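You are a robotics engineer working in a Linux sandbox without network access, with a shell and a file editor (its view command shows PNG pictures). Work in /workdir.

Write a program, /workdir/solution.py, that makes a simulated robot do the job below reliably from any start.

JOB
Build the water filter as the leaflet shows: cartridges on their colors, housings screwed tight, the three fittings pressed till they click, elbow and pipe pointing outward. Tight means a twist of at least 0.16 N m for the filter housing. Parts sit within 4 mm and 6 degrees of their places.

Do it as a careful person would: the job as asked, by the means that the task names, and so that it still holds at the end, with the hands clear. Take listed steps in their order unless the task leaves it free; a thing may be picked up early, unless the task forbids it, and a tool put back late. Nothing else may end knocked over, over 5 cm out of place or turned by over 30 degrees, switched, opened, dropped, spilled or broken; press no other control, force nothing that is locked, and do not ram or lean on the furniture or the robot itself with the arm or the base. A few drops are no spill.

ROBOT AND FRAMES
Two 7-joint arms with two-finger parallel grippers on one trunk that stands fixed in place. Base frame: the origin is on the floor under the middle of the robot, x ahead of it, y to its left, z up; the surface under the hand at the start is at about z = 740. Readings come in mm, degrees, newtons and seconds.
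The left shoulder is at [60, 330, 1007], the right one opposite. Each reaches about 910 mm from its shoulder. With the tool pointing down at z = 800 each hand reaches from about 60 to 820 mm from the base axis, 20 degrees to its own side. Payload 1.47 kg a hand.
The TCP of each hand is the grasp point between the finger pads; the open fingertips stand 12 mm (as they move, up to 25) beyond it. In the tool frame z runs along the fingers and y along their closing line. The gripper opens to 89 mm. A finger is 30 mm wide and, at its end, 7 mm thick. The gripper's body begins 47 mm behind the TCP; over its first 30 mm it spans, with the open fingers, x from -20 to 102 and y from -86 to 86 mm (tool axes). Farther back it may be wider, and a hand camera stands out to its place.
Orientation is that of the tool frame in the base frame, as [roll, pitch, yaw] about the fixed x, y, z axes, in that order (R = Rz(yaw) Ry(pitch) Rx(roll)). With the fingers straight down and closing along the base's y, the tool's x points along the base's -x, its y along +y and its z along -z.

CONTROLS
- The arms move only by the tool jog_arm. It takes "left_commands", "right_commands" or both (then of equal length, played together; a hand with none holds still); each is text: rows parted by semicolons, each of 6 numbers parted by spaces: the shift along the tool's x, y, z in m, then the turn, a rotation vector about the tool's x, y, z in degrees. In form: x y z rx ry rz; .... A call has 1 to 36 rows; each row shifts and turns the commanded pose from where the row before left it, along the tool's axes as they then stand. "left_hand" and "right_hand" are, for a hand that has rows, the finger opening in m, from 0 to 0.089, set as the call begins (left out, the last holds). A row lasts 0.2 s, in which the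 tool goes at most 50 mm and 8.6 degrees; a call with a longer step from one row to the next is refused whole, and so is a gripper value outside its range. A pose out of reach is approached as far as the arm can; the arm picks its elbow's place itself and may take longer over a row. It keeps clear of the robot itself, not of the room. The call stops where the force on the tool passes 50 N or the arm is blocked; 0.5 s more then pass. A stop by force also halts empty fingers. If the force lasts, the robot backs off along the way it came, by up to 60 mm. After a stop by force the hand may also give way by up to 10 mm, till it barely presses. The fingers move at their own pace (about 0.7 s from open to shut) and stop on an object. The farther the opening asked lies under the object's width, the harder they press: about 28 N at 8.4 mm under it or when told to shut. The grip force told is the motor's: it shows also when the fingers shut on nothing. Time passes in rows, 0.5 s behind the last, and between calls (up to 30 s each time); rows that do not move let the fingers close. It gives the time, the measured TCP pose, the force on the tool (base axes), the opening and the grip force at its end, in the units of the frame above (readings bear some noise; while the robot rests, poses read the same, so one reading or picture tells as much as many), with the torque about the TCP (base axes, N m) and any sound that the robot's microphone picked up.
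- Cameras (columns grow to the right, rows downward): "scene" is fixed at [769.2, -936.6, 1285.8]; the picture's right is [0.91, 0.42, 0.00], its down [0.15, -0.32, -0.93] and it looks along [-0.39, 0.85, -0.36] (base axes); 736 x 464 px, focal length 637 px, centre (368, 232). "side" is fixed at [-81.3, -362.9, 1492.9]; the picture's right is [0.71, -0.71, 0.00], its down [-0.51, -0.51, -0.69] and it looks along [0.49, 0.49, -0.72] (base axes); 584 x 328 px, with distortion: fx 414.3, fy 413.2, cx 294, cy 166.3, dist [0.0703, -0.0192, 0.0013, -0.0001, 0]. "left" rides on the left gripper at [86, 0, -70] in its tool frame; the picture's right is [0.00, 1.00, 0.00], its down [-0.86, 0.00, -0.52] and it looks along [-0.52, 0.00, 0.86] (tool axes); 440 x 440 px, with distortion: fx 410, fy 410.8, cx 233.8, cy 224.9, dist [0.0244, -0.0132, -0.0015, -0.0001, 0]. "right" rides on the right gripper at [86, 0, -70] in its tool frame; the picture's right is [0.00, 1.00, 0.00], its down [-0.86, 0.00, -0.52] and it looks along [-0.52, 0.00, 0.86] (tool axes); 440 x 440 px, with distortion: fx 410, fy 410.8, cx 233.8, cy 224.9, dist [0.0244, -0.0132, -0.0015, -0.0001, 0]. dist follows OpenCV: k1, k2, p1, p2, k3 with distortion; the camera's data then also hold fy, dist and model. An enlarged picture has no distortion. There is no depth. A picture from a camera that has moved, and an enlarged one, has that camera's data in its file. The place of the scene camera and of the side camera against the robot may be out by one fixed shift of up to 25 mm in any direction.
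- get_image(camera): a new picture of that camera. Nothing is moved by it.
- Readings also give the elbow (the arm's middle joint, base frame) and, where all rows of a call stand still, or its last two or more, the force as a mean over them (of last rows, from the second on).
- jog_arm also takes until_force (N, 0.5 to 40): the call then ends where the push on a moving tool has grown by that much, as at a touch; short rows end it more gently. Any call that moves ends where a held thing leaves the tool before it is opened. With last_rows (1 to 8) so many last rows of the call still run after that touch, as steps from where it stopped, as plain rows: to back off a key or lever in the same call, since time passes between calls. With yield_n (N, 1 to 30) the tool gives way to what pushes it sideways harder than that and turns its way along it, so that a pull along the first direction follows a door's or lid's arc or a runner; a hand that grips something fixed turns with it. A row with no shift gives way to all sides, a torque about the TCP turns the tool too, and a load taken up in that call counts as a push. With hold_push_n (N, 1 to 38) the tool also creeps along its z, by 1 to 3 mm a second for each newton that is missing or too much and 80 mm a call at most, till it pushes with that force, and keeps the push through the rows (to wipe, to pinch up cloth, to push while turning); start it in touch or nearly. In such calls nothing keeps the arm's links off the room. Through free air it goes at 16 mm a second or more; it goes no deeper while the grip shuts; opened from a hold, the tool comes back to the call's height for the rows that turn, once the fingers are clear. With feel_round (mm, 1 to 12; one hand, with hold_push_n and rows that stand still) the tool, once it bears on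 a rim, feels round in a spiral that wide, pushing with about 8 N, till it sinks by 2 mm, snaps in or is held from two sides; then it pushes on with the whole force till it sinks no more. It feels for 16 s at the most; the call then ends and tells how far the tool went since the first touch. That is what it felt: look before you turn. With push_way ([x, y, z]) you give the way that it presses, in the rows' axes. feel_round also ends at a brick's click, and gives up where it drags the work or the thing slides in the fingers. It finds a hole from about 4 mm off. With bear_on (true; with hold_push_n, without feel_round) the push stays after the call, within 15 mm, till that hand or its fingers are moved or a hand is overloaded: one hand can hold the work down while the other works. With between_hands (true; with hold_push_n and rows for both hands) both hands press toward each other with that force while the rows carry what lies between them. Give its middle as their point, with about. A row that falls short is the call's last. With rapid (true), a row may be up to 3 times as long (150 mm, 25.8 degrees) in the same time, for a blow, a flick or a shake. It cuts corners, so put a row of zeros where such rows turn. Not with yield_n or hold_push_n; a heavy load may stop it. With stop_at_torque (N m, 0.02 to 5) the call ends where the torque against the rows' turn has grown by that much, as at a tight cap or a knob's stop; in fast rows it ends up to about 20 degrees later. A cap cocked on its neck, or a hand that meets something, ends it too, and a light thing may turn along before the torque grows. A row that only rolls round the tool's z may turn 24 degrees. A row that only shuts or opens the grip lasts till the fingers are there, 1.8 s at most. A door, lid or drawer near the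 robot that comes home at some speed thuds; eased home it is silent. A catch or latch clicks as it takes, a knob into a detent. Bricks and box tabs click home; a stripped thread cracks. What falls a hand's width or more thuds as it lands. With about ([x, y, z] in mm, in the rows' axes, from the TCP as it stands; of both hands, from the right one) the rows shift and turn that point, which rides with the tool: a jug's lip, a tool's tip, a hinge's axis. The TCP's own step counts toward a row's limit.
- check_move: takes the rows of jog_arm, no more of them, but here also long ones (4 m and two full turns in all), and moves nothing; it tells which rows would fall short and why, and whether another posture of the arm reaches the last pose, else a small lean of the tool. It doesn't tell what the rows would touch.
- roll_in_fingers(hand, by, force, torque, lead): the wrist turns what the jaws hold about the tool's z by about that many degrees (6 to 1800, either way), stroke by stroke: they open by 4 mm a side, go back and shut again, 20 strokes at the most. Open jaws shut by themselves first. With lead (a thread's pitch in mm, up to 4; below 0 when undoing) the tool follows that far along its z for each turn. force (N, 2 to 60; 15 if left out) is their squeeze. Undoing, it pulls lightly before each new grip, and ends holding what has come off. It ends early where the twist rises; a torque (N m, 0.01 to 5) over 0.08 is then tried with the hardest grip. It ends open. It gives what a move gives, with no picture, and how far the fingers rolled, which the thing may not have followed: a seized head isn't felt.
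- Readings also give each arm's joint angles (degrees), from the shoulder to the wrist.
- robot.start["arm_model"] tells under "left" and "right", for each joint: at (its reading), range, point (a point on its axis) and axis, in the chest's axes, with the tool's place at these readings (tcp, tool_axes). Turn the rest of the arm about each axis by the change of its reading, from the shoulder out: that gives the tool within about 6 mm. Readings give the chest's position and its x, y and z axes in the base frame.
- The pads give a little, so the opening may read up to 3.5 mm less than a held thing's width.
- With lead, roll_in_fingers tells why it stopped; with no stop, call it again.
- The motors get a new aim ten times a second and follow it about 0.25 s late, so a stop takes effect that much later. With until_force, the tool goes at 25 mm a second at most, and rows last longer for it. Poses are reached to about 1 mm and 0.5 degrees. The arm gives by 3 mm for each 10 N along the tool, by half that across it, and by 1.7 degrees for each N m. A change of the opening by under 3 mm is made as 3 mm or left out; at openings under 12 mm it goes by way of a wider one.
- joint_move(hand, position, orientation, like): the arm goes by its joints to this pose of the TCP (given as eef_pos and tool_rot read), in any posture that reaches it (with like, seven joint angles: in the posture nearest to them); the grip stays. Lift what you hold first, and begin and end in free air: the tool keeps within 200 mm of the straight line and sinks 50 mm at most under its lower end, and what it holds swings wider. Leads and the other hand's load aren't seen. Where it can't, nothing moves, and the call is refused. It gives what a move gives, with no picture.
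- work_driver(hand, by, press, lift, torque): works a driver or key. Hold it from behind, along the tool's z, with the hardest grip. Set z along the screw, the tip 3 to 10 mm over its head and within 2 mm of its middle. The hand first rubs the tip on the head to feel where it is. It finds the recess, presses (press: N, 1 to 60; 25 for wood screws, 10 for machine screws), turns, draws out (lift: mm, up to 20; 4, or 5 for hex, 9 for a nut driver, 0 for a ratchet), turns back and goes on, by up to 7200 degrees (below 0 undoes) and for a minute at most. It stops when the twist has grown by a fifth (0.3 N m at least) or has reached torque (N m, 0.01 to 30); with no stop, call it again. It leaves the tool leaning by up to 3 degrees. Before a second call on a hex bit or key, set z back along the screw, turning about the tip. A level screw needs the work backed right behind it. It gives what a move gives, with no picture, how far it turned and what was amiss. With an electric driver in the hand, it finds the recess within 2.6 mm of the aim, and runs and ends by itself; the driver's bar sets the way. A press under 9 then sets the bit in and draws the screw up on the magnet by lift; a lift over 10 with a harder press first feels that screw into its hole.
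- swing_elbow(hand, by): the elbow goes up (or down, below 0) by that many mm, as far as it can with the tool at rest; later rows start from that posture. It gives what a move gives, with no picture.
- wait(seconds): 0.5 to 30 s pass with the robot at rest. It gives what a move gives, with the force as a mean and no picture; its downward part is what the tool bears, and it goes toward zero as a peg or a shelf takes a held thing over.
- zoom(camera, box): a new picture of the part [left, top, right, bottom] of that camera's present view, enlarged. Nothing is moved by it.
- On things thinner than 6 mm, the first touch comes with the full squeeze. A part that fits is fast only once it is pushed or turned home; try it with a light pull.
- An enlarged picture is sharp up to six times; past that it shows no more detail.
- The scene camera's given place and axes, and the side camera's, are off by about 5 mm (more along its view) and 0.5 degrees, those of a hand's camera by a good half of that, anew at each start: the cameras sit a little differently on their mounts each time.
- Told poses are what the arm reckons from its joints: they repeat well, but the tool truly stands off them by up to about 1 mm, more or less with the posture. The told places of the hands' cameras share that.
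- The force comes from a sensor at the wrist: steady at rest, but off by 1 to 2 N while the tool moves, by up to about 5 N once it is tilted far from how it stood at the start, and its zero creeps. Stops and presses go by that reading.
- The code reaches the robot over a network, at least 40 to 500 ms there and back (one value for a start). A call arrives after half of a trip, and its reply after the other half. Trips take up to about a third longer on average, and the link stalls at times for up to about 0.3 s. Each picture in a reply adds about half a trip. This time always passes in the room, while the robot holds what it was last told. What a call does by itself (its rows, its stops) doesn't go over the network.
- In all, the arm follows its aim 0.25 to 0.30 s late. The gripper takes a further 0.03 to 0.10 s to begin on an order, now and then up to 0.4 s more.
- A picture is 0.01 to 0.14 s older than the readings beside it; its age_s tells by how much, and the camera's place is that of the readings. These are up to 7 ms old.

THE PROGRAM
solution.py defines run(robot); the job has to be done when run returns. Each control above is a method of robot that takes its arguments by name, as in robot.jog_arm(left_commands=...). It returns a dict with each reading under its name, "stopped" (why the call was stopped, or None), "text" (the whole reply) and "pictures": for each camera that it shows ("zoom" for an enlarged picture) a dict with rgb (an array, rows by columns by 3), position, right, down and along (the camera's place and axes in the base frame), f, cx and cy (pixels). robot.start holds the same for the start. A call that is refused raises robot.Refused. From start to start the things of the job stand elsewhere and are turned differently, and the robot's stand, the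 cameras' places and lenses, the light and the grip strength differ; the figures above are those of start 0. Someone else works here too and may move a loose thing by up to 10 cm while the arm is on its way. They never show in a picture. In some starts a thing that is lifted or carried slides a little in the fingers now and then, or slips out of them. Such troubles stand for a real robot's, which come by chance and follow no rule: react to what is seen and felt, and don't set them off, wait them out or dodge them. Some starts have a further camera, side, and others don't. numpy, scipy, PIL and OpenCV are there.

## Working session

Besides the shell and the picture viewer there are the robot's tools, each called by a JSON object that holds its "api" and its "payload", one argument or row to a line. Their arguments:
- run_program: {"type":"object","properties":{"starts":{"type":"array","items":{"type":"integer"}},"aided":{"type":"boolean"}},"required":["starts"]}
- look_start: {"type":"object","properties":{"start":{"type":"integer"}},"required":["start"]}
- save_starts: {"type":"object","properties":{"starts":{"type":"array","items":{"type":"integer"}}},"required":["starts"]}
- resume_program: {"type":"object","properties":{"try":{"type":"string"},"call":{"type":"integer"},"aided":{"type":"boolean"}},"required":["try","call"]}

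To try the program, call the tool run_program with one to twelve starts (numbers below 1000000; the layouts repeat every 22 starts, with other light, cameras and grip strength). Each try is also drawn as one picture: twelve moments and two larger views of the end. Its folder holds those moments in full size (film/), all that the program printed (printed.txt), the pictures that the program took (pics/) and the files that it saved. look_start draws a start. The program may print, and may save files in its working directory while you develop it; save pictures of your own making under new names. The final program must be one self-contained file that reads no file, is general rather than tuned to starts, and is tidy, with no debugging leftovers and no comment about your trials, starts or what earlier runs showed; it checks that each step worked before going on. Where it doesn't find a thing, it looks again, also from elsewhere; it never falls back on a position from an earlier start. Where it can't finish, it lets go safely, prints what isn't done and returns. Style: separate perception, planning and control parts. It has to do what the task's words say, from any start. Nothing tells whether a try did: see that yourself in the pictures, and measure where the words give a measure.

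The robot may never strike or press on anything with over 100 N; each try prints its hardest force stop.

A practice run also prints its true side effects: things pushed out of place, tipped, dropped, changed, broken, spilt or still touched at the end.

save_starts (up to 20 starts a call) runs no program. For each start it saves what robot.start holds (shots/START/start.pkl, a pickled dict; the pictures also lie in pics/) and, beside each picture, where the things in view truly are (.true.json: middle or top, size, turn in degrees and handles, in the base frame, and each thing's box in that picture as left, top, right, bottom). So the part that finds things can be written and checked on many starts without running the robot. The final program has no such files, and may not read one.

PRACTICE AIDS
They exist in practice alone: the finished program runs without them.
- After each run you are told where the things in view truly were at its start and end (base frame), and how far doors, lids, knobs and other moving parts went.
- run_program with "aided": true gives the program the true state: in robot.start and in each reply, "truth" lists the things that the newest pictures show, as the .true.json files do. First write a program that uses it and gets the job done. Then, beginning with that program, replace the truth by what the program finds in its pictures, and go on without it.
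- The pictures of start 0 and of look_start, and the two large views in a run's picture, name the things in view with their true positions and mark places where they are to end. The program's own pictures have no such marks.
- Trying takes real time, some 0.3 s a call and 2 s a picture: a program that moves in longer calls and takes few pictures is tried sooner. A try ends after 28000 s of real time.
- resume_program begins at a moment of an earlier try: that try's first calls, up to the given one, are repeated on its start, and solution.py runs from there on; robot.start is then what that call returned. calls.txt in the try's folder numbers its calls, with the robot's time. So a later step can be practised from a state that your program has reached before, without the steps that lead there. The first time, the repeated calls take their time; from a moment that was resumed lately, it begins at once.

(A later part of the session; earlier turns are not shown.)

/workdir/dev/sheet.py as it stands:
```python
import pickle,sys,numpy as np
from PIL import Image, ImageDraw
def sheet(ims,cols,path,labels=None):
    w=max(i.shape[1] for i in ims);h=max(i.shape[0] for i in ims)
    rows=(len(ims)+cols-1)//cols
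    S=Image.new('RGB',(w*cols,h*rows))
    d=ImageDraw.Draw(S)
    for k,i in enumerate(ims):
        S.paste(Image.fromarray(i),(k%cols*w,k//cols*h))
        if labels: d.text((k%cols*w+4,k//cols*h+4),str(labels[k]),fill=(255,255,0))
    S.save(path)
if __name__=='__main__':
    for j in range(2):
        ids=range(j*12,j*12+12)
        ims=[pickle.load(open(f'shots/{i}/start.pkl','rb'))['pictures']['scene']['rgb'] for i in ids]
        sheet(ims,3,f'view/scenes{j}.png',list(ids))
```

View /workdir/view/scenes0.png

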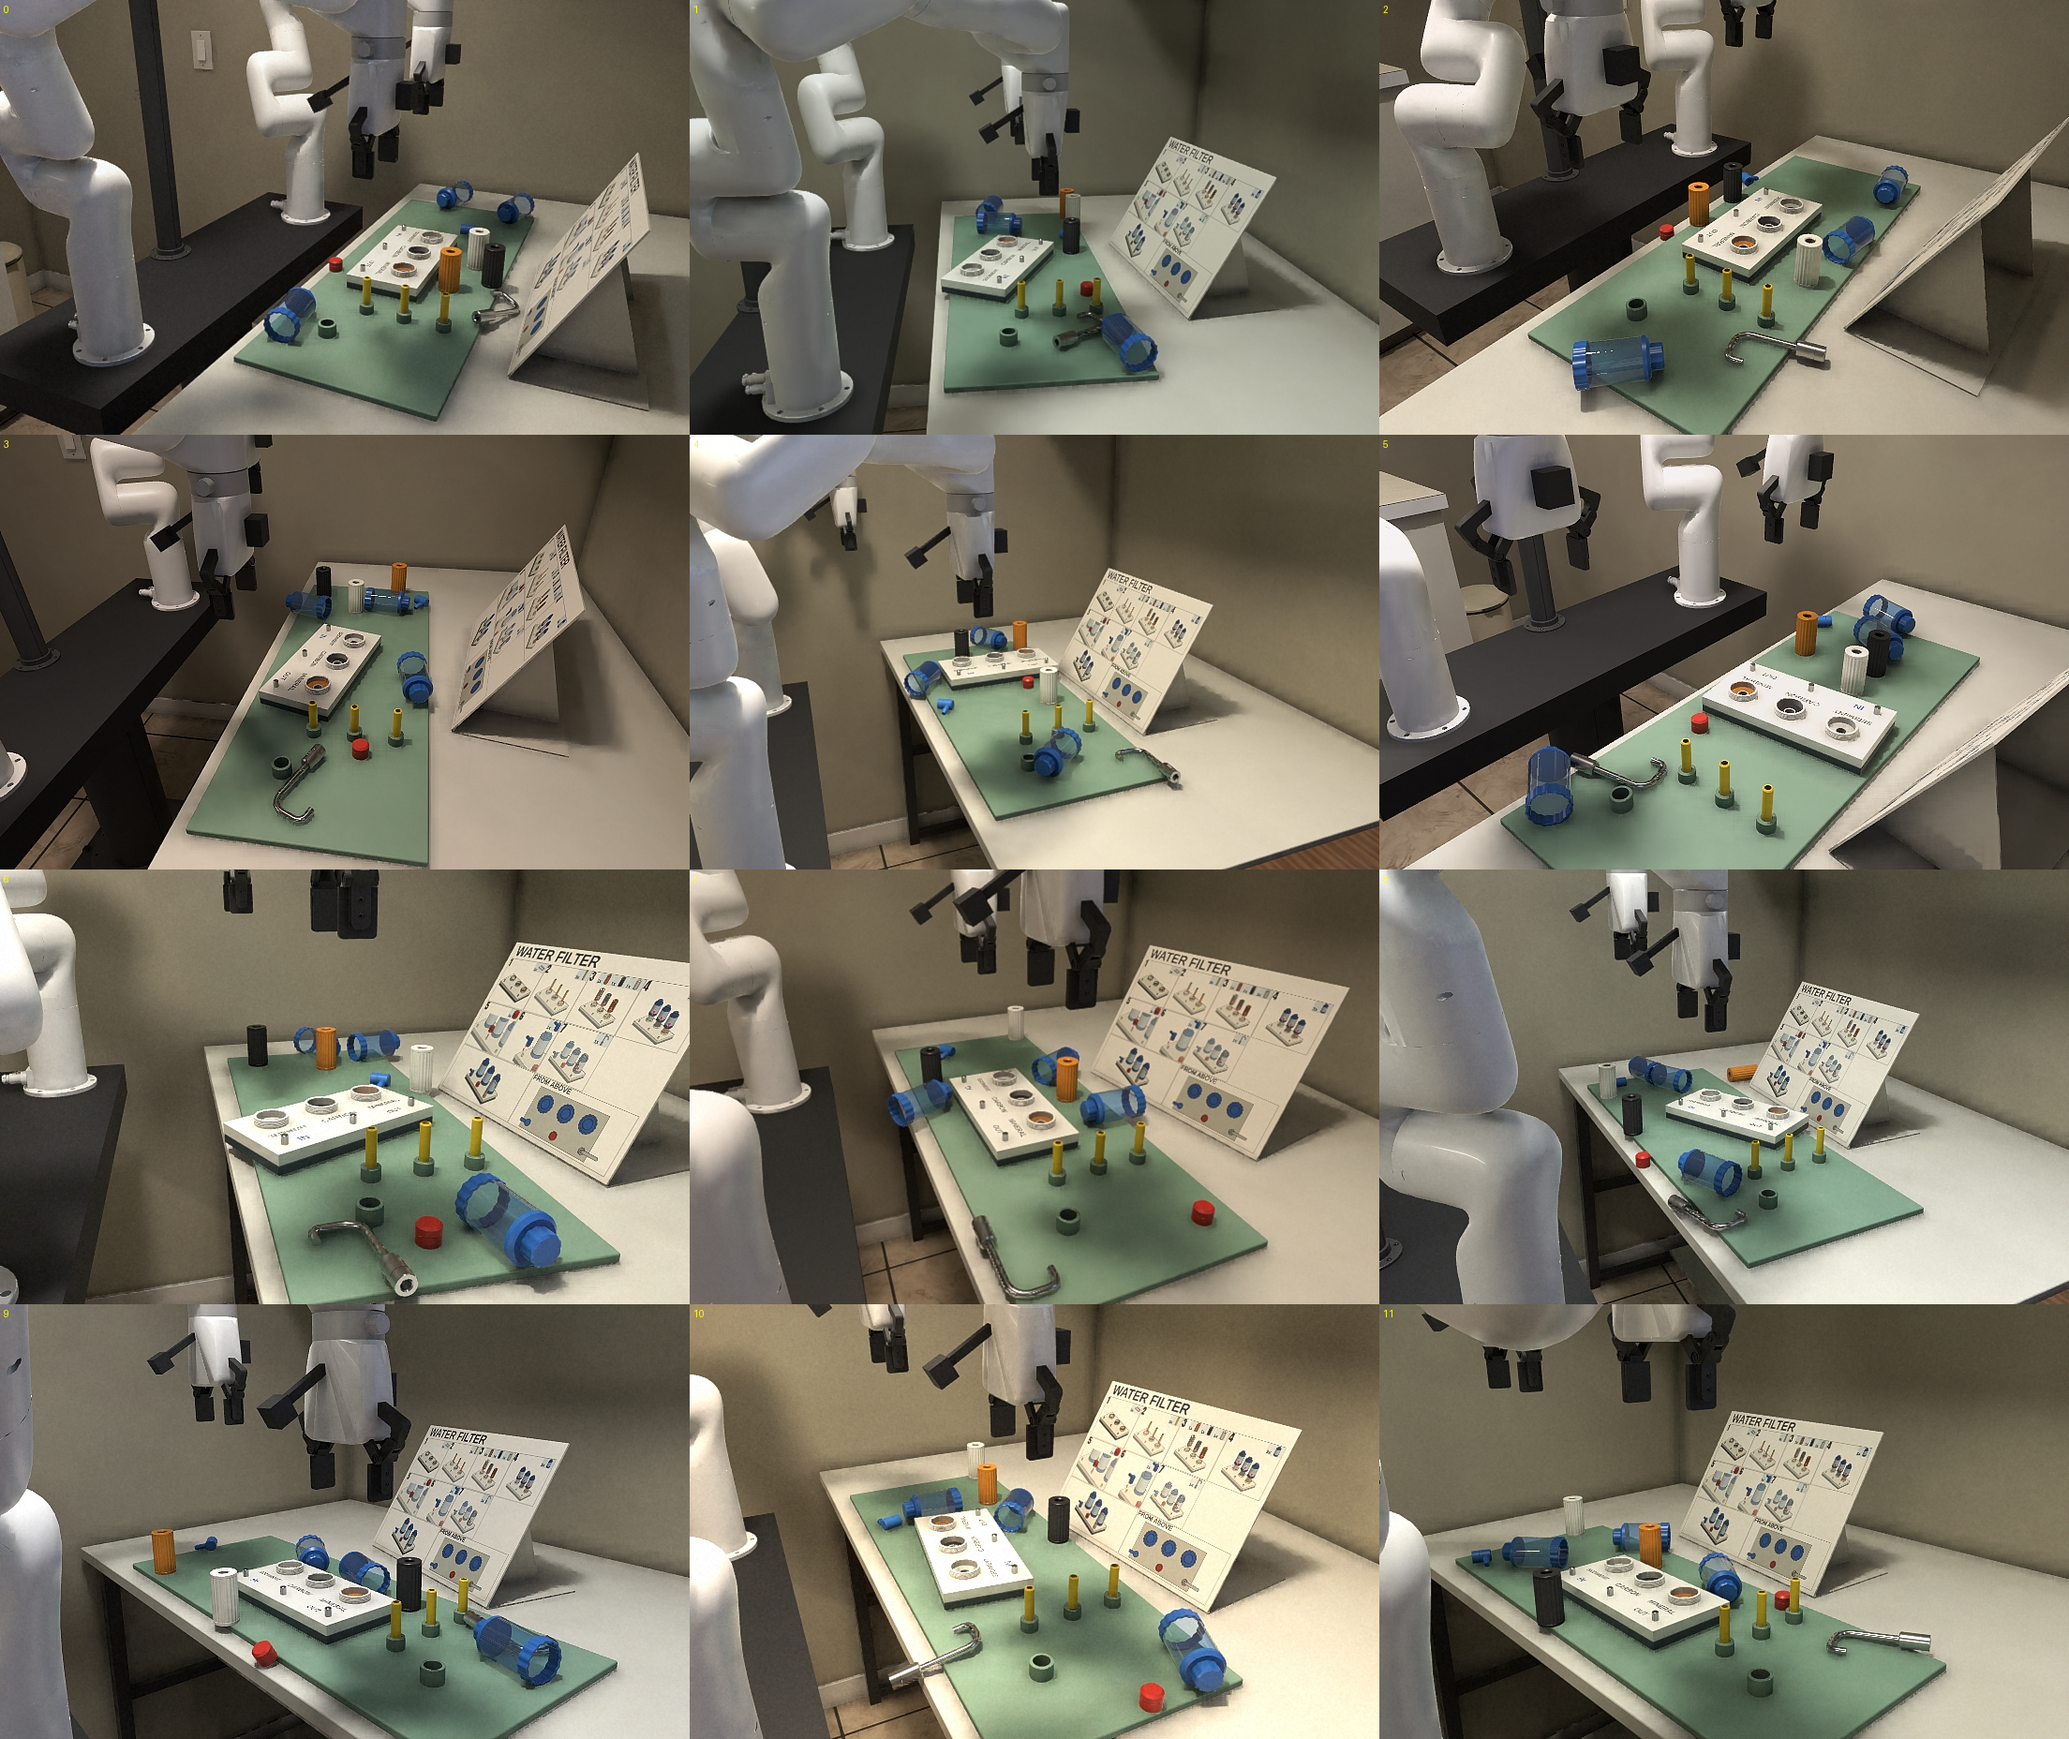

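View /workdir/view/scenes1.png

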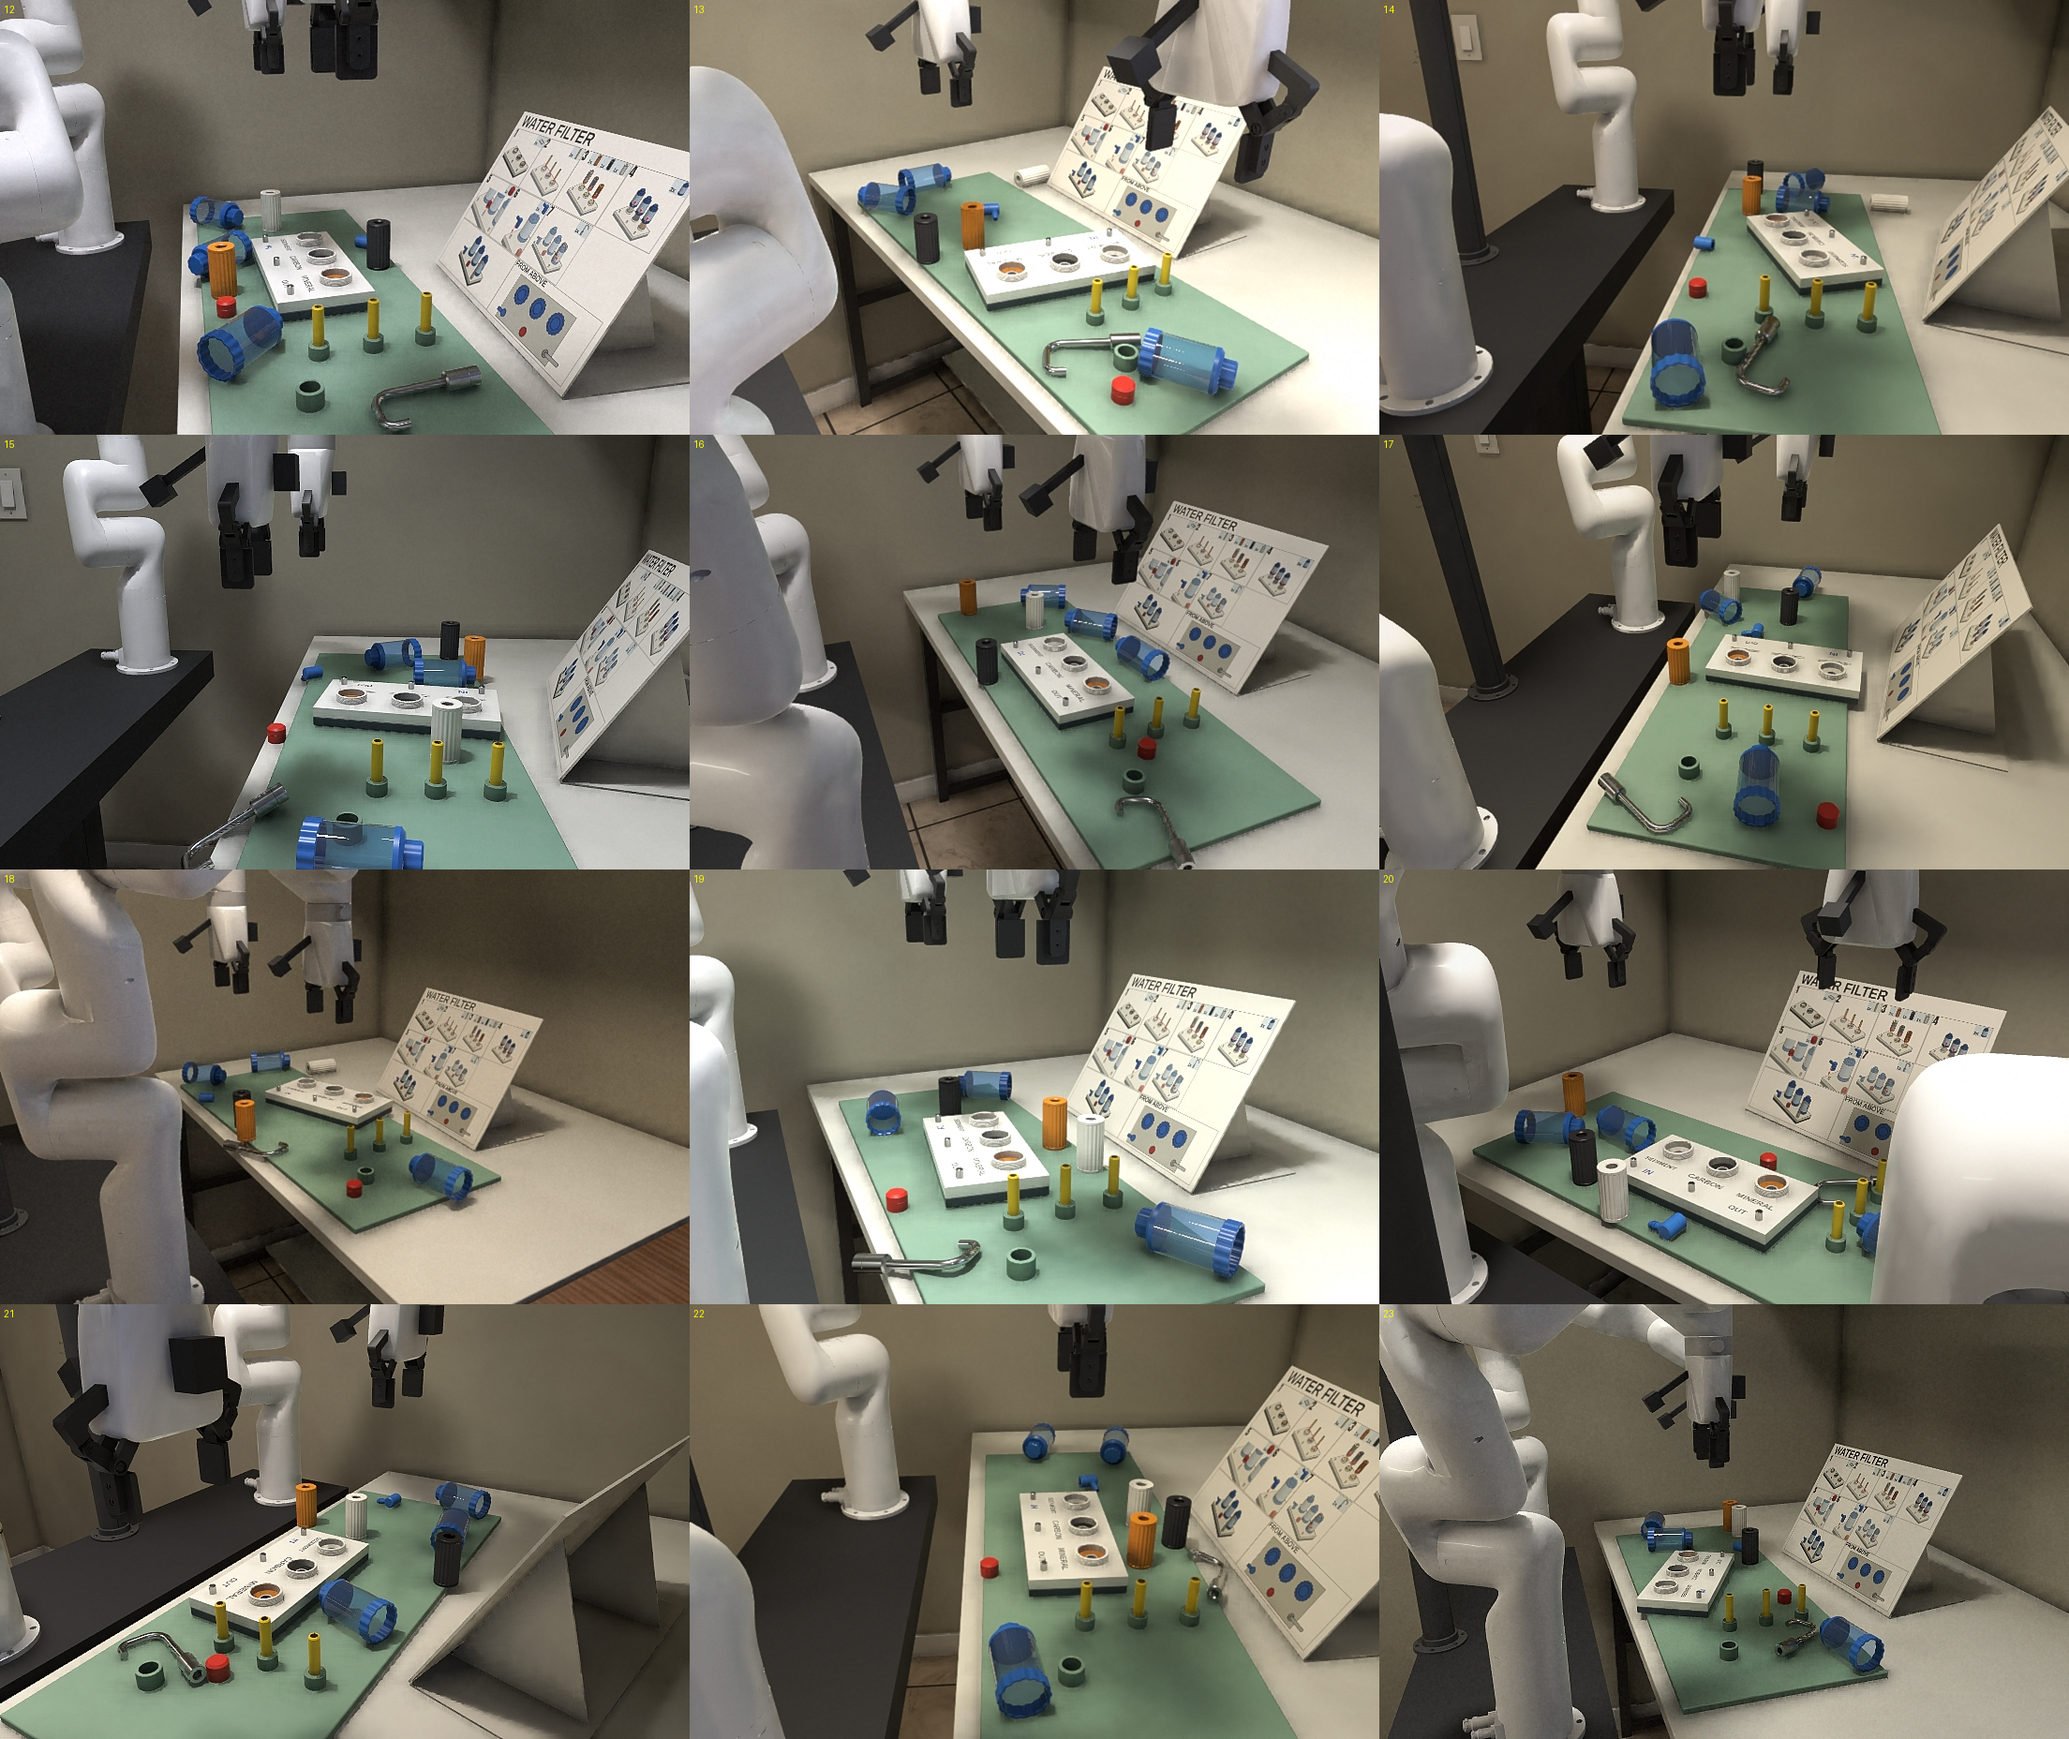

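```bash
cd /workdir; cat > dev/mini.py <<'E'
import numpy as np, pickle
from scipy.spatial.transform import Rotation as Rot
from PIL import Image
def pose(r,h):
    return np.array(r[h+'_eef_pos'],float), Rot.from_euler('xyz',r[h+'_tool_rot'],degrees=True).as_matrix()
def down(yaw=0):
    return Rot.from_euler('z',yaw,degrees=True).as_matrix()@np.diag([-1.,1,-1])
class M:
    def __init__(s,robot):
        s.robot=robot; s.r=robot.start
        s.cmd={h:pose(s.r,h) for h in('left','right')}
    def go(s,h,p,R=None,step=40,**kw):
        p0,R0=pose(s.r,h)
        R=R0 if R is None else R
        p=np.array(p,float)
        rv=Rot.from_matrix(R0.T@R).as_rotvec()
        n=int(max(1,np.ceil(np.linalg.norm(p-p0)/step),np.ceil(np.degrees(np.linalg.norm(rv))/8)))
        rows=[];Rk=R0
        for k in range(n):
            d=Rk.T@(p-p0)/n/1000
            rows.append(' '.join(f'{x:.6f}' for x in list(d)+list(np.degrees(rv)/n)))
            Rk=Rk@Rot.from_rotvec(rv/n).as_matrix()
        for i in range(0,n,36):
            s.r=s.robot.jog_arm(**{h+'_commands':';'.join(rows[i:i+36])},**kw)
        return s.r
E
cat dev/mini.py > solution.py; cat >> solution.py <<'E'
def run(robot):
    m=M(robot)
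    T={}
    for t in robot.start['truth'] if isinstance(robot.start['truth'],list) else []:
        print(t)
    print(type(robot.start['truth']))
    Ry=lambda a:Rot.from_euler('y',a,degrees=True).as_matrix()
    r=m.go('left',[400,350,1100])
    print(r['text']); print(r.keys(), r['pictures'].keys())
    r=m.go('right',[460,60,1060],Ry(-25)@down())
    print(r['text'])
    robot.get_image(camera='right')
    for b in ([0,0,220,220],[220,0,440,220],[0,130,220,350],[220,130,440,350],[110,110,330,330]):
        z=robot.zoom(camera='right',box=b)
        print(z['text'],{k:(v.shape if k=='rgb' else v) for k,v in z['pictures']['zoom'].items()})
E
```

```text
(no output)
```

{"api": "run_program", "payload": {
  "starts": [0],
  "aided": true
}}

```text
start 0: the program ran to its end; ended at 4 s after 8 calls; force stops 0; side effects: none; picture: runs/003_start0/film.png
truly, at the start (base frame, mm): water filter base middle [402.0, 130.0, 774.0], turned -90.0 degrees; riser tube middle [540.0, -76.0, 786.0], turned -90.0 degrees; white sediment cartridge middle [534.0, 192.0, 792.0], turned -167.0 degrees; riser tube middle [470.0, -76.0, 786.0], turned -90.0 degrees; black carbon cartridge middle [579.0, 126.0, 792.0], turned -176.0 degrees; riser tube middle [400.0, -75.0, 786.0], turned -90.0 degrees; orange mineral cartridge middle [508.0, 71.0, 792.0], turned -15.0 degrees; filter housing middle [553.0, 500.0, 780.0], turned -16.0 degrees; filter housing middle [388.0, 539.0, 780.0], turned -17.0 degrees; filter housing middle [306.0, -171.0, 780.0], turned -173.0 degrees; inlet elbow middle [476.0, 349.0, 762.0], turned 100.0 degrees; red flow knob middle [276.0, 58.0, 764.0], turned -122.0 degrees; outlet pipe middle [597.0, 30.0, 760.0], turned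 148.0 degrees; green kit board middle [432.0, 130.0, 757.0], turned -90.0 degrees; water filter leaflet middle [750.0, 61.0, 873.0], turned -88.0 degrees
truly, at the end (base frame, mm): water filter base middle [402.0, 130.0, 774.0], turned -90.0 degrees; riser tube middle [540.0, -76.0, 786.0], turned -90.0 degrees; white sediment cartridge middle [534.0, 192.0, 792.0], turned -167.0 degrees; riser tube middle [470.0, -76.0, 786.0], turned -90.0 degrees; black carbon cartridge middle [579.0, 126.0, 792.0], turned -176.0 degrees; riser tube middle [400.0, -75.0, 786.0], turned -90.0 degrees; orange mineral cartridge middle [508.0, 71.0, 792.0], turned -15.0 degrees; filter housing middle [553.0, 500.0, 780.0], turned -16.0 degrees; filter housing middle [388.0, 539.0, 780.0], turned -17.0 degrees; filter housing middle [306.0, -171.0, 780.0], turned -173.0 degrees; inlet elbow middle [476.0, 349.0, 762.0], turned 100.0 degrees; red flow knob middle [276.0, 58.0, 764.0], turned -122.0 degrees; outlet pipe middle [597.0, 30.0, 760.0], turned 148.0 degrees; green kit board middle [432.0, 130.0, 757.0], turned -90.0 degrees; water filter leaflet middle [750.0, 61.0, 873.0], turned -88.0 degrees
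ue', 'right_opening', 'right_gripper_force', 'right_joint angles', 'right_elbow', "left joints allow a turn about the tool's z of", 'chest position', 'chest axes', 'truth', 'pictures']) dict_keys([])
time_s: 3.3
left_eef_pos: [400.1, 349.8, 1099.9]
left_tool_rot: [-180.0, 0.0, -179.9]
left_contact_force: [0.0, 0.0, 0.1]
left_torque: [0.0, 0.0, 0.0]
left_opening: 89.0
left_gripper_force: 0.1
left_joint angles: [31.2, -29.9, -25.2, 119.8, -12.2, 87.7, -170.4]
left_elbow: [-18.0, 402.8, 1284.9]
right_eef_pos: [460.5, 60.2, 1060.6]
right_tool_rot: [-179.9, 25.0, 180.0]
right_contact_force: [1.5, 0.9, 0.1]
right_torque: [-0.12, 0.19, -0.05]
right_opening: 89.0
right_gripper_force: 0.1
right_joint angles: [86.9, 3.6, -37.0, 104.7, -20.1, 57.8, -121.1]
right_elbow: [94.9, -272.1, 1297.0]
right joints allow a turn about the tool's z of: [340.0, -50.0]
chest position: [0.3, -0.2, 1007.0]
chest axes: [[1.0, 0.0, 0.0], [0.0, 1.0, 0.0], [0.0, 0.0, 1.0]]
2.01 times; it has an f, cx and cy of its own {'position': array([ 352.8,   61. , 1086.3]), 'right': array([-0.0012,  1.    ,  0.    ]), 'down': array([5.583e-01, 7.000e-04, 8.296e-01]), 'along': array([ 0.8296,  0.001 , -0.5583]), 'f': 825.0, 'cx': 467.3, 'cy': 448.5, 'age_s': 0.028, 'rgb': (440, 440, 3)}
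2.01 times; it has an f, cx and cy of its own {'position': array([ 352.8,   60.9, 1086.5]), 'right': array([-1.e-03,  1.e+00,  2.e-04]), 'down': array([5.580e-01, 4.000e-04, 8.298e-01]), 'along': array([ 0.8298,  0.0009, -0.558 ]), 'f': 823.7, 'cx': 27.6, 'cy': 448.3, 'age_s': 0.028, 'rgb': (440, 440, 3)}
2.01 times; it has an f, cx and cy of its own {'position': array([ 352.8,   60.7, 1086.3]), 'right': array([-0.001,  1.   , -0.   ]), 'down': array([5.582e-01, 6.000e-04, 8.297e-01]), 'along': array([ 8.297e-01,  8.000e-04, -5.582e-01]), 'f': 822.8, 'cx': 466.8, 'cy': 189.5, 'age_s': 0.037, 'rgb': (440, 440, 3)}
2.01 times; it has an f, cx and cy of its own {'position': array([ 352.9,   60.6, 1086.4]), 'right': array([-1.e-03,  1.e+00,  3.e-04]), 'down': array([5.582e-01, 4.000e-04, 8.297e-01]), 'along': array([ 0.8297,  0.0009, -0.5582]), 'f': 822.8, 'cx': 27.9, 'cy': 189.5, 'age_s': 0.047, 'rgb': (440, 440, 3)}
2.00 times; it has an f, cx and cy of its own {'position': array([ 352.9,   60.5, 1086.4]), 'right': array([-1.e-03,  1.e+00,  3.e-04]), 'down': array([5.583e-01, 3.000e-04, 8.296e-01]), 'along': array([ 0.8296,  0.0009, -0.5583]), 'f': 821.2, 'cx': 247.4, 'cy': 229.4, 'age_s': 0.023, 'rgb': (440, 440, 3)}
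```

```bash
cd /workdir; ls -R runs/003_start0; head -c 2500 runs/003_start0/printed.txt | tail -c 900; cat runs/003_start0/calls.txt | cut -c1-200; python3 - <<'E'
import sys; sys.path.insert(0,'dev')
from sheet import *
import glob
fs=sorted(glob.glob('runs/003_start0/pics/*zoom*.png'))
print(fs)
sheet([np.array(Image.open(f).convert('RGB').resize((660,660),Image.BICUBIC)) for f in fs[:4]],2,'view/a.png')
E
```

```text
runs/003_start0:
calls.txt
film
film.png
pics
printed.txt
solution.py

runs/003_start0/film:
00_0s.png
01_0s.png
02_0s.png
03_0s.png
04_0s.png
05_0s.png
06_4s.png
07_4s.png
08_4s.png
09_4s.png
10_4s.png
11_4s.png

runs/003_start0/pics:
000_left.json
000_left.png
000_right.json
000_right.png
000_scene.json
000_scene.png
000_side.json
000_side.png
003_right.json
003_right.png
004_zoom.json
004_zoom.png
005_zoom.json
005_zoom.png
006_zoom.json
006_zoom.png
007_zoom.json
007_zoom.png
008_zoom.json
008_zoom.png

{'name': 'red flow knob', 'centre': [276.0, 58.0, 764.0], 'size': [28.0, 28.0, 24.0], 'yaw': -122.0, 'tilt': 0, 'foot_top_z': [752.0, 776.0]}
{'name': 'outlet pipe', 'centre': [597.0, 30.0, 760.0], 'size': [73.0, 22.0, 131.0], 'yaw': 148.0, 'tilt': 102, 'foot_top_z': [728.0, 793.0]}
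{'name': 'green kit board', 'centre': [432.0, 130.0, 757.0], 'size': [840.0, 330.0, 34.0], 'yaw': -90.0, 'tilt': 0, 'foot_top_z': [740.0, 774.0]}
{'name': 'water filter leaflet', 'centre': [750.0, 61.0, 873.0], 'size': [420.0, 193.0, 265.0], 'yaw': -88.0, 'tilt': 0, 'foot_top_z': [740.0, 1005.0]}
<class 'list'>
time_s: 1.4
left_eef_pos: [400.0, 350.2, 1099.9]
left_tool_rot: [-179.9, 0.0, -179.9]
left_contact_force: [-0.2, 0.3, 0.0]
left_torque: [-0.03, -0.04, 0.0]
left_opening: 89.0
left_gripper_force: 0.0
left_joint angles: [31.2, -30.0, -25.3, 119.9, -12.2, 87.7, -170.5]
left_elbow: [-18.1, 403.8, 1285.0]
1 1.4 s jog_arm
2 3.3 s jog_arm
3 3.3 s get_image
4 3.4 s zoom
5 3.5 s zoom
6 3.6 s zoom
7 3.8 s zoom
8 3.9 s zoom
['runs/003_start0/pics/004_zoom.png', 'runs/003_start0/pics/005_zoom.png', 'runs/003_start0/pics/006_zoom.png', 'runs/003_start0/pics/007_zoom.png', 'runs/003_start0/pics/008_zoom.png']
```

View /workdir/view/a.png

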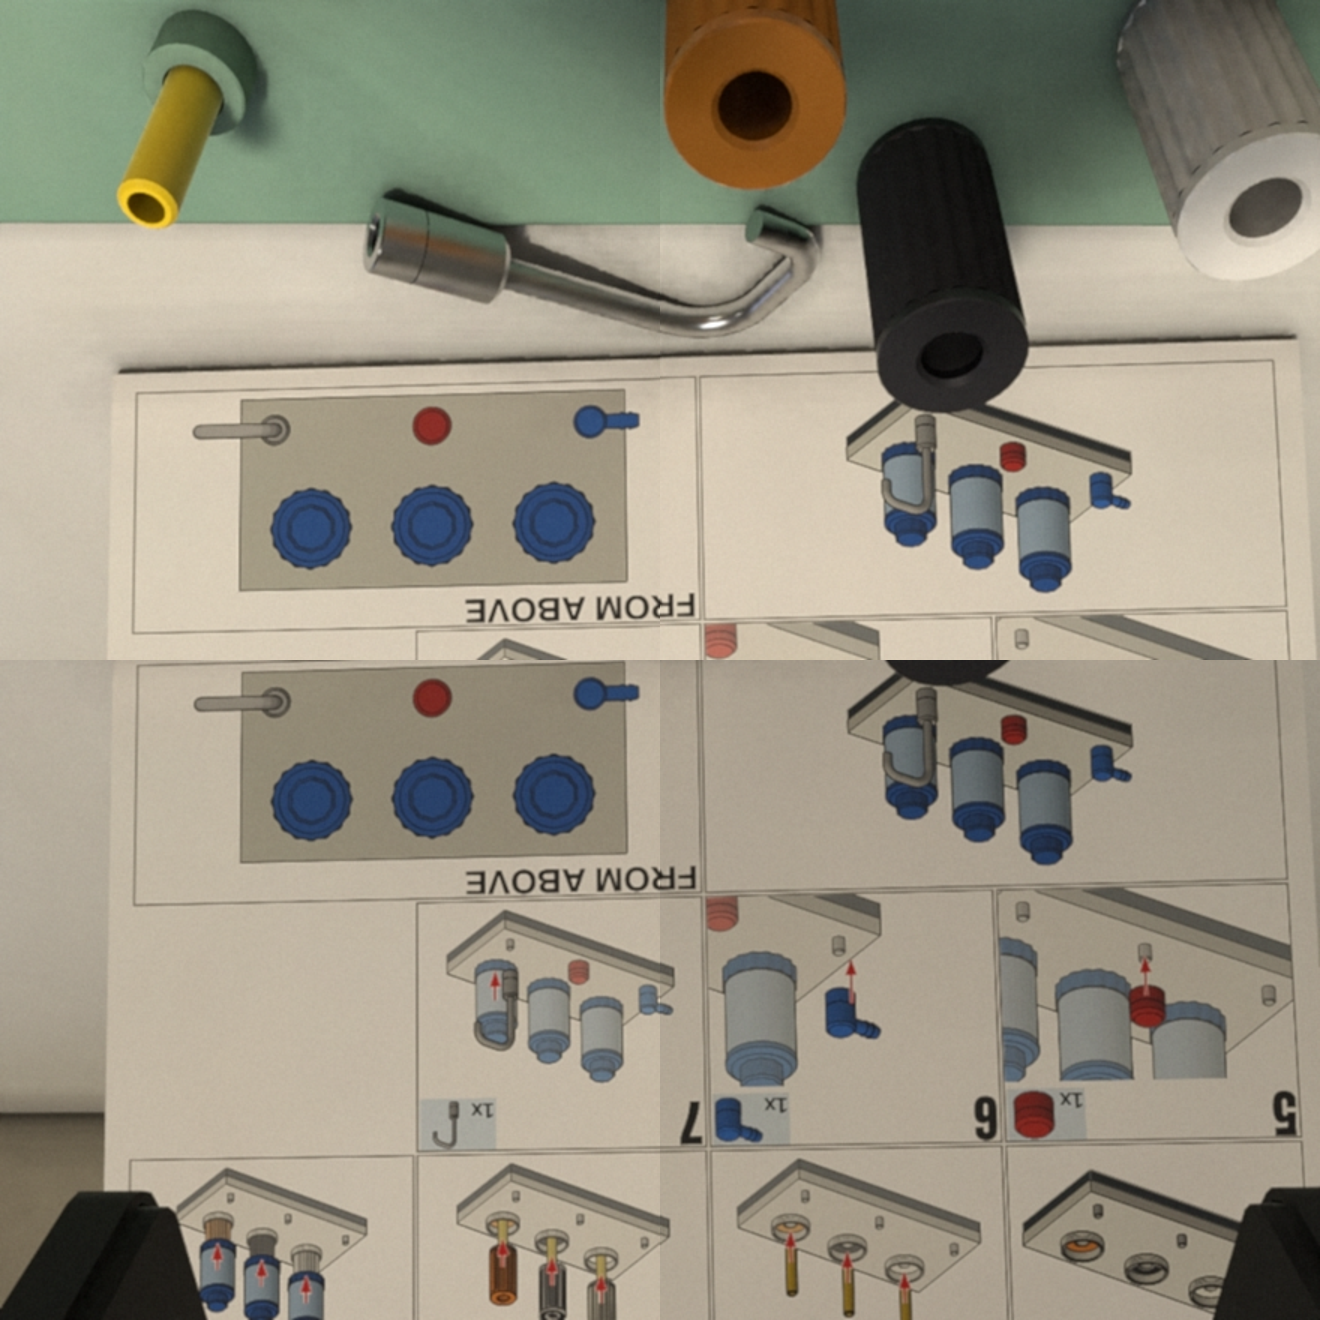

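```bash
cd /workdir; cat dev/mini.py > solution.py; cat >> solution.py <<'E'
def proj(pic,P):
    d=np.array(P,float)-pic['position']
    z=d@pic['along']
    return pic['cx']+pic['f']*(d@pic['right'])/z, pic['cy']+pic['f']*(d@pic['down'])/z, z
def shot(robot,cam,pic,P,half):
    u,v,z=proj(pic,P); s=half*pic['f']/z
    r=robot.zoom(camera=cam,box=[int(u-s),int(v-s),int(u+s),int(v+s)])
    print(cam,P,r['text'][:60])
def lookat(m,h,P,az,el,dist):
    # camera looks at P from azimuth az, elevation el
    a=-np.array([np.cos(np.radians(el))*np.cos(np.radians(az)),np.cos(np.radians(el))*np.sin(np.radians(az)),np.sin(np.radians(el))])
    R=Rot.from_euler('z',az-180,degrees=True).as_matrix()@Rot.from_euler('y',el-59,degrees=True).as_matrix()@down()
    c=np.array(P)-dist*a
    m.go(h,c-R@np.array([86,0,-70.]),R)
    m.robot.wait(seconds=0.5)
    return m.robot.get_image(camera=h)['pictures'][h]
def run(robot):
    m=M(robot)
    m.go('right',[400,-300,1100])
    pic=lookat(m,'left',[402,130,790],180,88,350)
    for P in ([422,210,790],[422,130,790],[422,50,790],[360,130,790]): shot(robot,'left',pic,P,60)
    pic=lookat(m,'left',[476,349,762],180,85,220)
    shot(robot,'left',pic,[476,349,762],35)
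    pic=lookat(m,'left',[476,349,762],180,35,250)
    shot(robot,'left',pic,[476,349,762],35)
    pic=lookat(m,'left',[388,539,780],180,85,250)
    shot(robot,'left',pic,[388,539,780],70)
    pic=lookat(m,'left',[388,539,780],240,40,280)
    shot(robot,'left',pic,[388,539,780],70)
    pic=lookat(m,'left',[422,210,790],180,35,280)
    shot(robot,'left',pic,[422,210,790],35)
    shot(robot,'left',pic,[360,240,790],25)
    m.go('left',[400,400,1100],down())
    pic=lookat(m,'right',[306,-171,780],180,85,250)
    shot(robot,'right',pic,[306,-171,780],70)
    pic=lookat(m,'right',[306,-171,780],130,45,280)
    shot(robot,'right',pic,[306,-171,780],70)
    pic=lookat(m,'right',[597,30,760],180,88,300)
    shot(robot,'right',pic,[597,30,760],80)
    pic=lookat(m,'right',[276,58,764],220,60,250)
    shot(robot,'right',pic,[276,58,764],30)
    pic=lookat(m,'right',[760,60,920],180,30,380)
    for P in ([760,160,920],[760,-40,920]): shot(robot,'right',pic,P,110)
E
```

```text
(no output)
```

{"api": "run_program", "payload": {
  "starts": [0]
}}

```text
start 0: the program crashed; ended at 43 s after 50 calls; force stops 0; side effects: none; picture: runs/004_start0/film.png
truly, at the start (base frame, mm): water filter base middle [402.0, 130.0, 774.0], turned -90.0 degrees; riser tube middle [540.0, -76.0, 786.0], turned -90.0 degrees; white sediment cartridge middle [534.0, 192.0, 792.0], turned -167.0 degrees; riser tube middle [470.0, -76.0, 786.0], turned -90.0 degrees; black carbon cartridge middle [579.0, 126.0, 792.0], turned -176.0 degrees; riser tube middle [400.0, -75.0, 786.0], turned -90.0 degrees; orange mineral cartridge middle [508.0, 71.0, 792.0], turned -15.0 degrees; filter housing middle [553.0, 500.0, 780.0], turned -16.0 degrees; filter housing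 middle [388.0, 539.0, 780.0], turned -17.0 degrees; filter housing middle [306.0, -171.0, 780.0], turned -173.0 degrees; inlet elbow middle [476.0, 349.0, 762.0], turned 100.0 degrees; red flow knob middle [276.0, 58.0, 764.0], turned -122.0 degrees; outlet pipe middle [597.0, 30.0, 760.0], turned 148.0 degrees; green kit board middle [432.0, 130.0, 757.0], turned -90.0 degrees; water filter leaflet middle [750.0, 61.0, 873.0], turned -88.0 degrees
truly, at the end (base frame, mm): water filter base middle [402.0, 130.0, 774.0], turned -90.0 degrees; riser tube middle [540.0, -76.0, 786.0], turned -90.0 degrees; white sediment cartridge middle [534.0, 192.0, 792.0], turned -167.0 degrees; riser tube middle [470.0, -76.0, 786.0], turned -90.0 degrees; black carbon cartridge middle [579.0, 126.0, 792.0], turned -176.0 degrees; riser tube middle [400.0, -75.0, 786.0], turned -90.0 degrees; orange mineral cartridge middle [508.0, 71.0, 792.0], turned -15.0 degrees; filter housing middle [553.0, 500.0, 780.0], turned -16.0 degrees; filter housing middle [388.0, 539.0, 780.0], turned -17.0 degrees; filter housing middle [306.0, -171.0, 780.0], turned -173.0 degrees; inlet elbow middle [476.0, 349.0, 762.0], turned 100.0 degrees; red flow knob middle [276.0, 58.0, 764.0], turned -122.0 degrees; outlet pipe middle [597.0, 30.0, 760.0], turned 148.0 degrees; water filter leaflet middle [750.0, 61.0, 873.0], turned -88.0 degrees; green kit board middle [432.0, 130.0, 757.0], turned -90.0 degrees
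left [422, 210, 790] 3.15 times; it has an f, cx and cy of its own
left [422, 130, 790] 3.14 times; it has an f, cx and cy of its own
left [422, 50, 790] 3.15 times; it has an f, cx and cy of its own
left [360, 130, 790] 3.13 times; it has an f, cx and cy of its own
left [476, 349, 762] 3.39 times; it has an f, cx and cy of its own
left [476, 349, 762] 3.83 times; it has an f, cx and cy of its own
left [388, 539, 780] 1.93 times; it has an f, cx and cy of its own
left [388, 539, 780] 2.15 times; it has an f, cx and cy of its own
left [422, 210, 790] 4.27 times; it has an f, cx and cy of its own
left [360, 240, 790] 4.95 times; it has an f, cx and cy of its own
right [306, -171, 780] 1.92 times; it has an f, cx and cy of its own
right [306, -171, 780] 2.14 times; it has an f, cx and cy of its own
right [597, 30, 760] 1.99 times; it has an f, cx and cy of its own
right [276, 58, 764] 4.49 times; it has an f, cx and cy of its own
Traceback (most recent call last):
  File "solution.py", line 68, in run
    for P in ([760,160,920],[760,-40,920]): shot(robot,'right',pic,P,110)
                                            ~~~~^^^^^^^^^^^^^^^^^^^^^^^^^
  File "solution.py", line 32, in shot
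    r=robot.zoom(camera=cam,box=[int(u-s),int(v-s),int(u+s),int(v+s)])
Refused: 462 is not a number from 0 to 440
```

View /workdir/runs/003_start0/film.png

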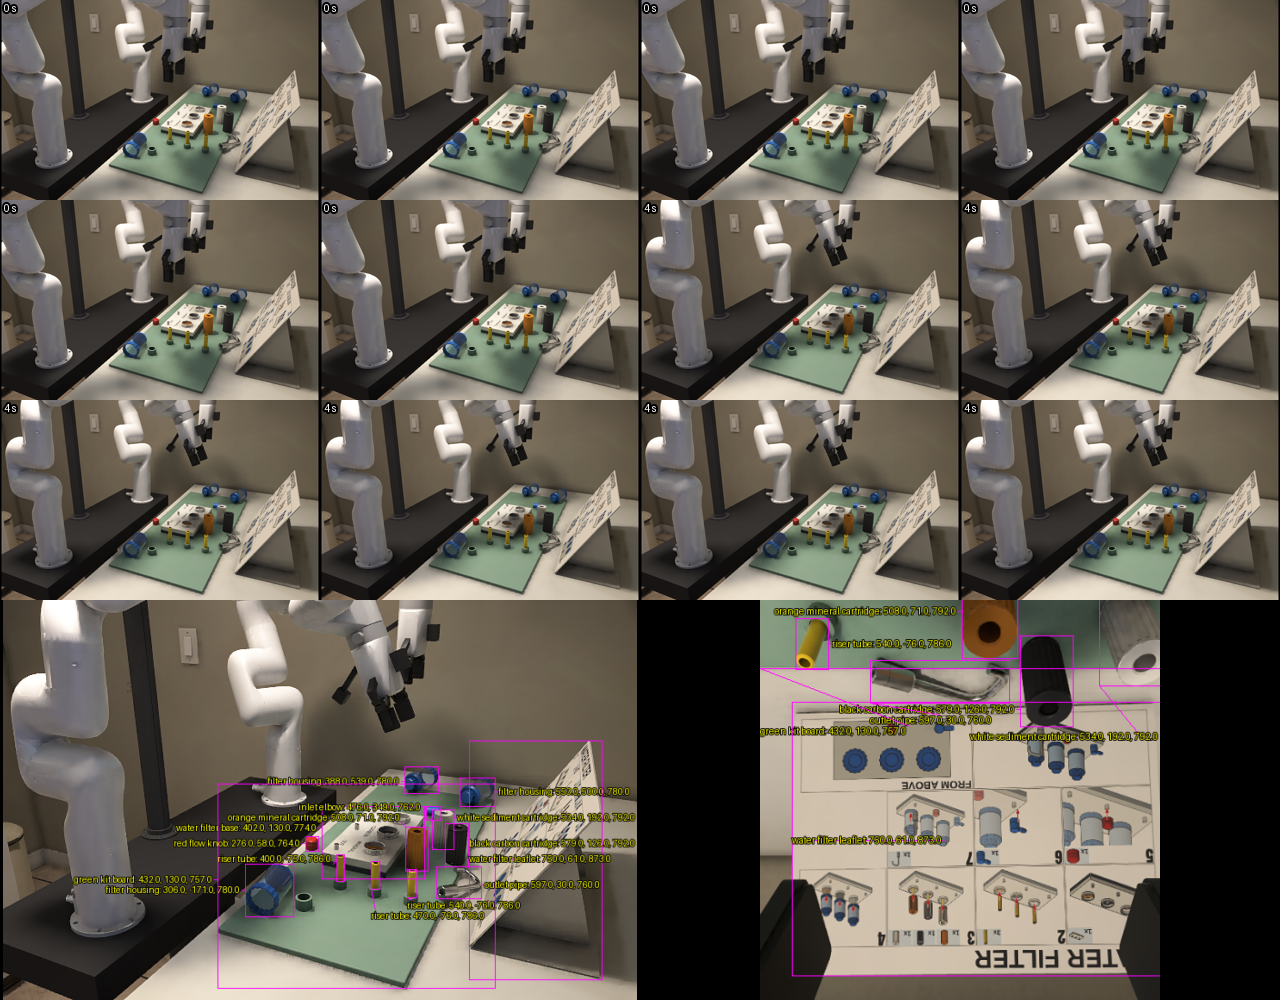

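```bash
cd /workdir; python3 - <<'E'
import sys; sys.path.insert(0,'dev')
from sheet import *
import glob
fs=sorted(glob.glob('runs/004_start0/pics/*zoom*.png'))
print(fs)
ims=[np.array(Image.open(f).convert('RGB')) for f in fs]
sheet(ims,4,'view/a.png',[f[-12:] for f in fs])
E
ls runs/004_start0/pics | tr '\n' ' '
```

```text
['runs/004_start0/pics/005_zoom.png', 'runs/004_start0/pics/006_zoom.png', 'runs/004_start0/pics/007_zoom.png', 'runs/004_start0/pics/008_zoom.png', 'runs/004_start0/pics/013_zoom.png', 'runs/004_start0/pics/017_zoom.png', 'runs/004_start0/pics/022_zoom.png', 'runs/004_start0/pics/027_zoom.png', 'runs/004_start0/pics/031_zoom.png', 'runs/004_start0/pics/032_zoom.png', 'runs/004_start0/pics/038_zoom.png', 'runs/004_start0/pics/043_zoom.png', 'runs/004_start0/pics/048_zoom.png', 'runs/004_start0/pics/052_zoom.png']
000_left.json 000_left.png 000_right.json 000_right.png 000_scene.json 000_scene.png 000_side.json 000_side.png 004_left.json 004_left.png 005_zoom.json 005_zoom.png 006_zoom.json 006_zoom.png 007_zoom.json 007_zoom.png 008_zoom.json 008_zoom.png 012_left.json 012_left.png 013_zoom.json 013_zoom.png 016_left.json 016_left.png 017_zoom.json 017_zoom.png 021_left.json 021_left.png 022_zoom.json 022_zoom.png 025_left.json 025_left.png 027_zoom.json 027_zoom.png 030_left.json 030_left.png 031_zoom.json 031_zoom.png 032_zoom.json 032_zoom.png 037_right.json 037_right.png 038_zoom.json 038_zoom.png 042_right.json 042_right.png 043_zoom.json 043_zoom.png 047_right.json 047_right.png 048_zoom.json 048_zoom.png 051_right.json 051_right.png 052_zoom.json 052_zoom.png 056_right.json 056_right.png 
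```

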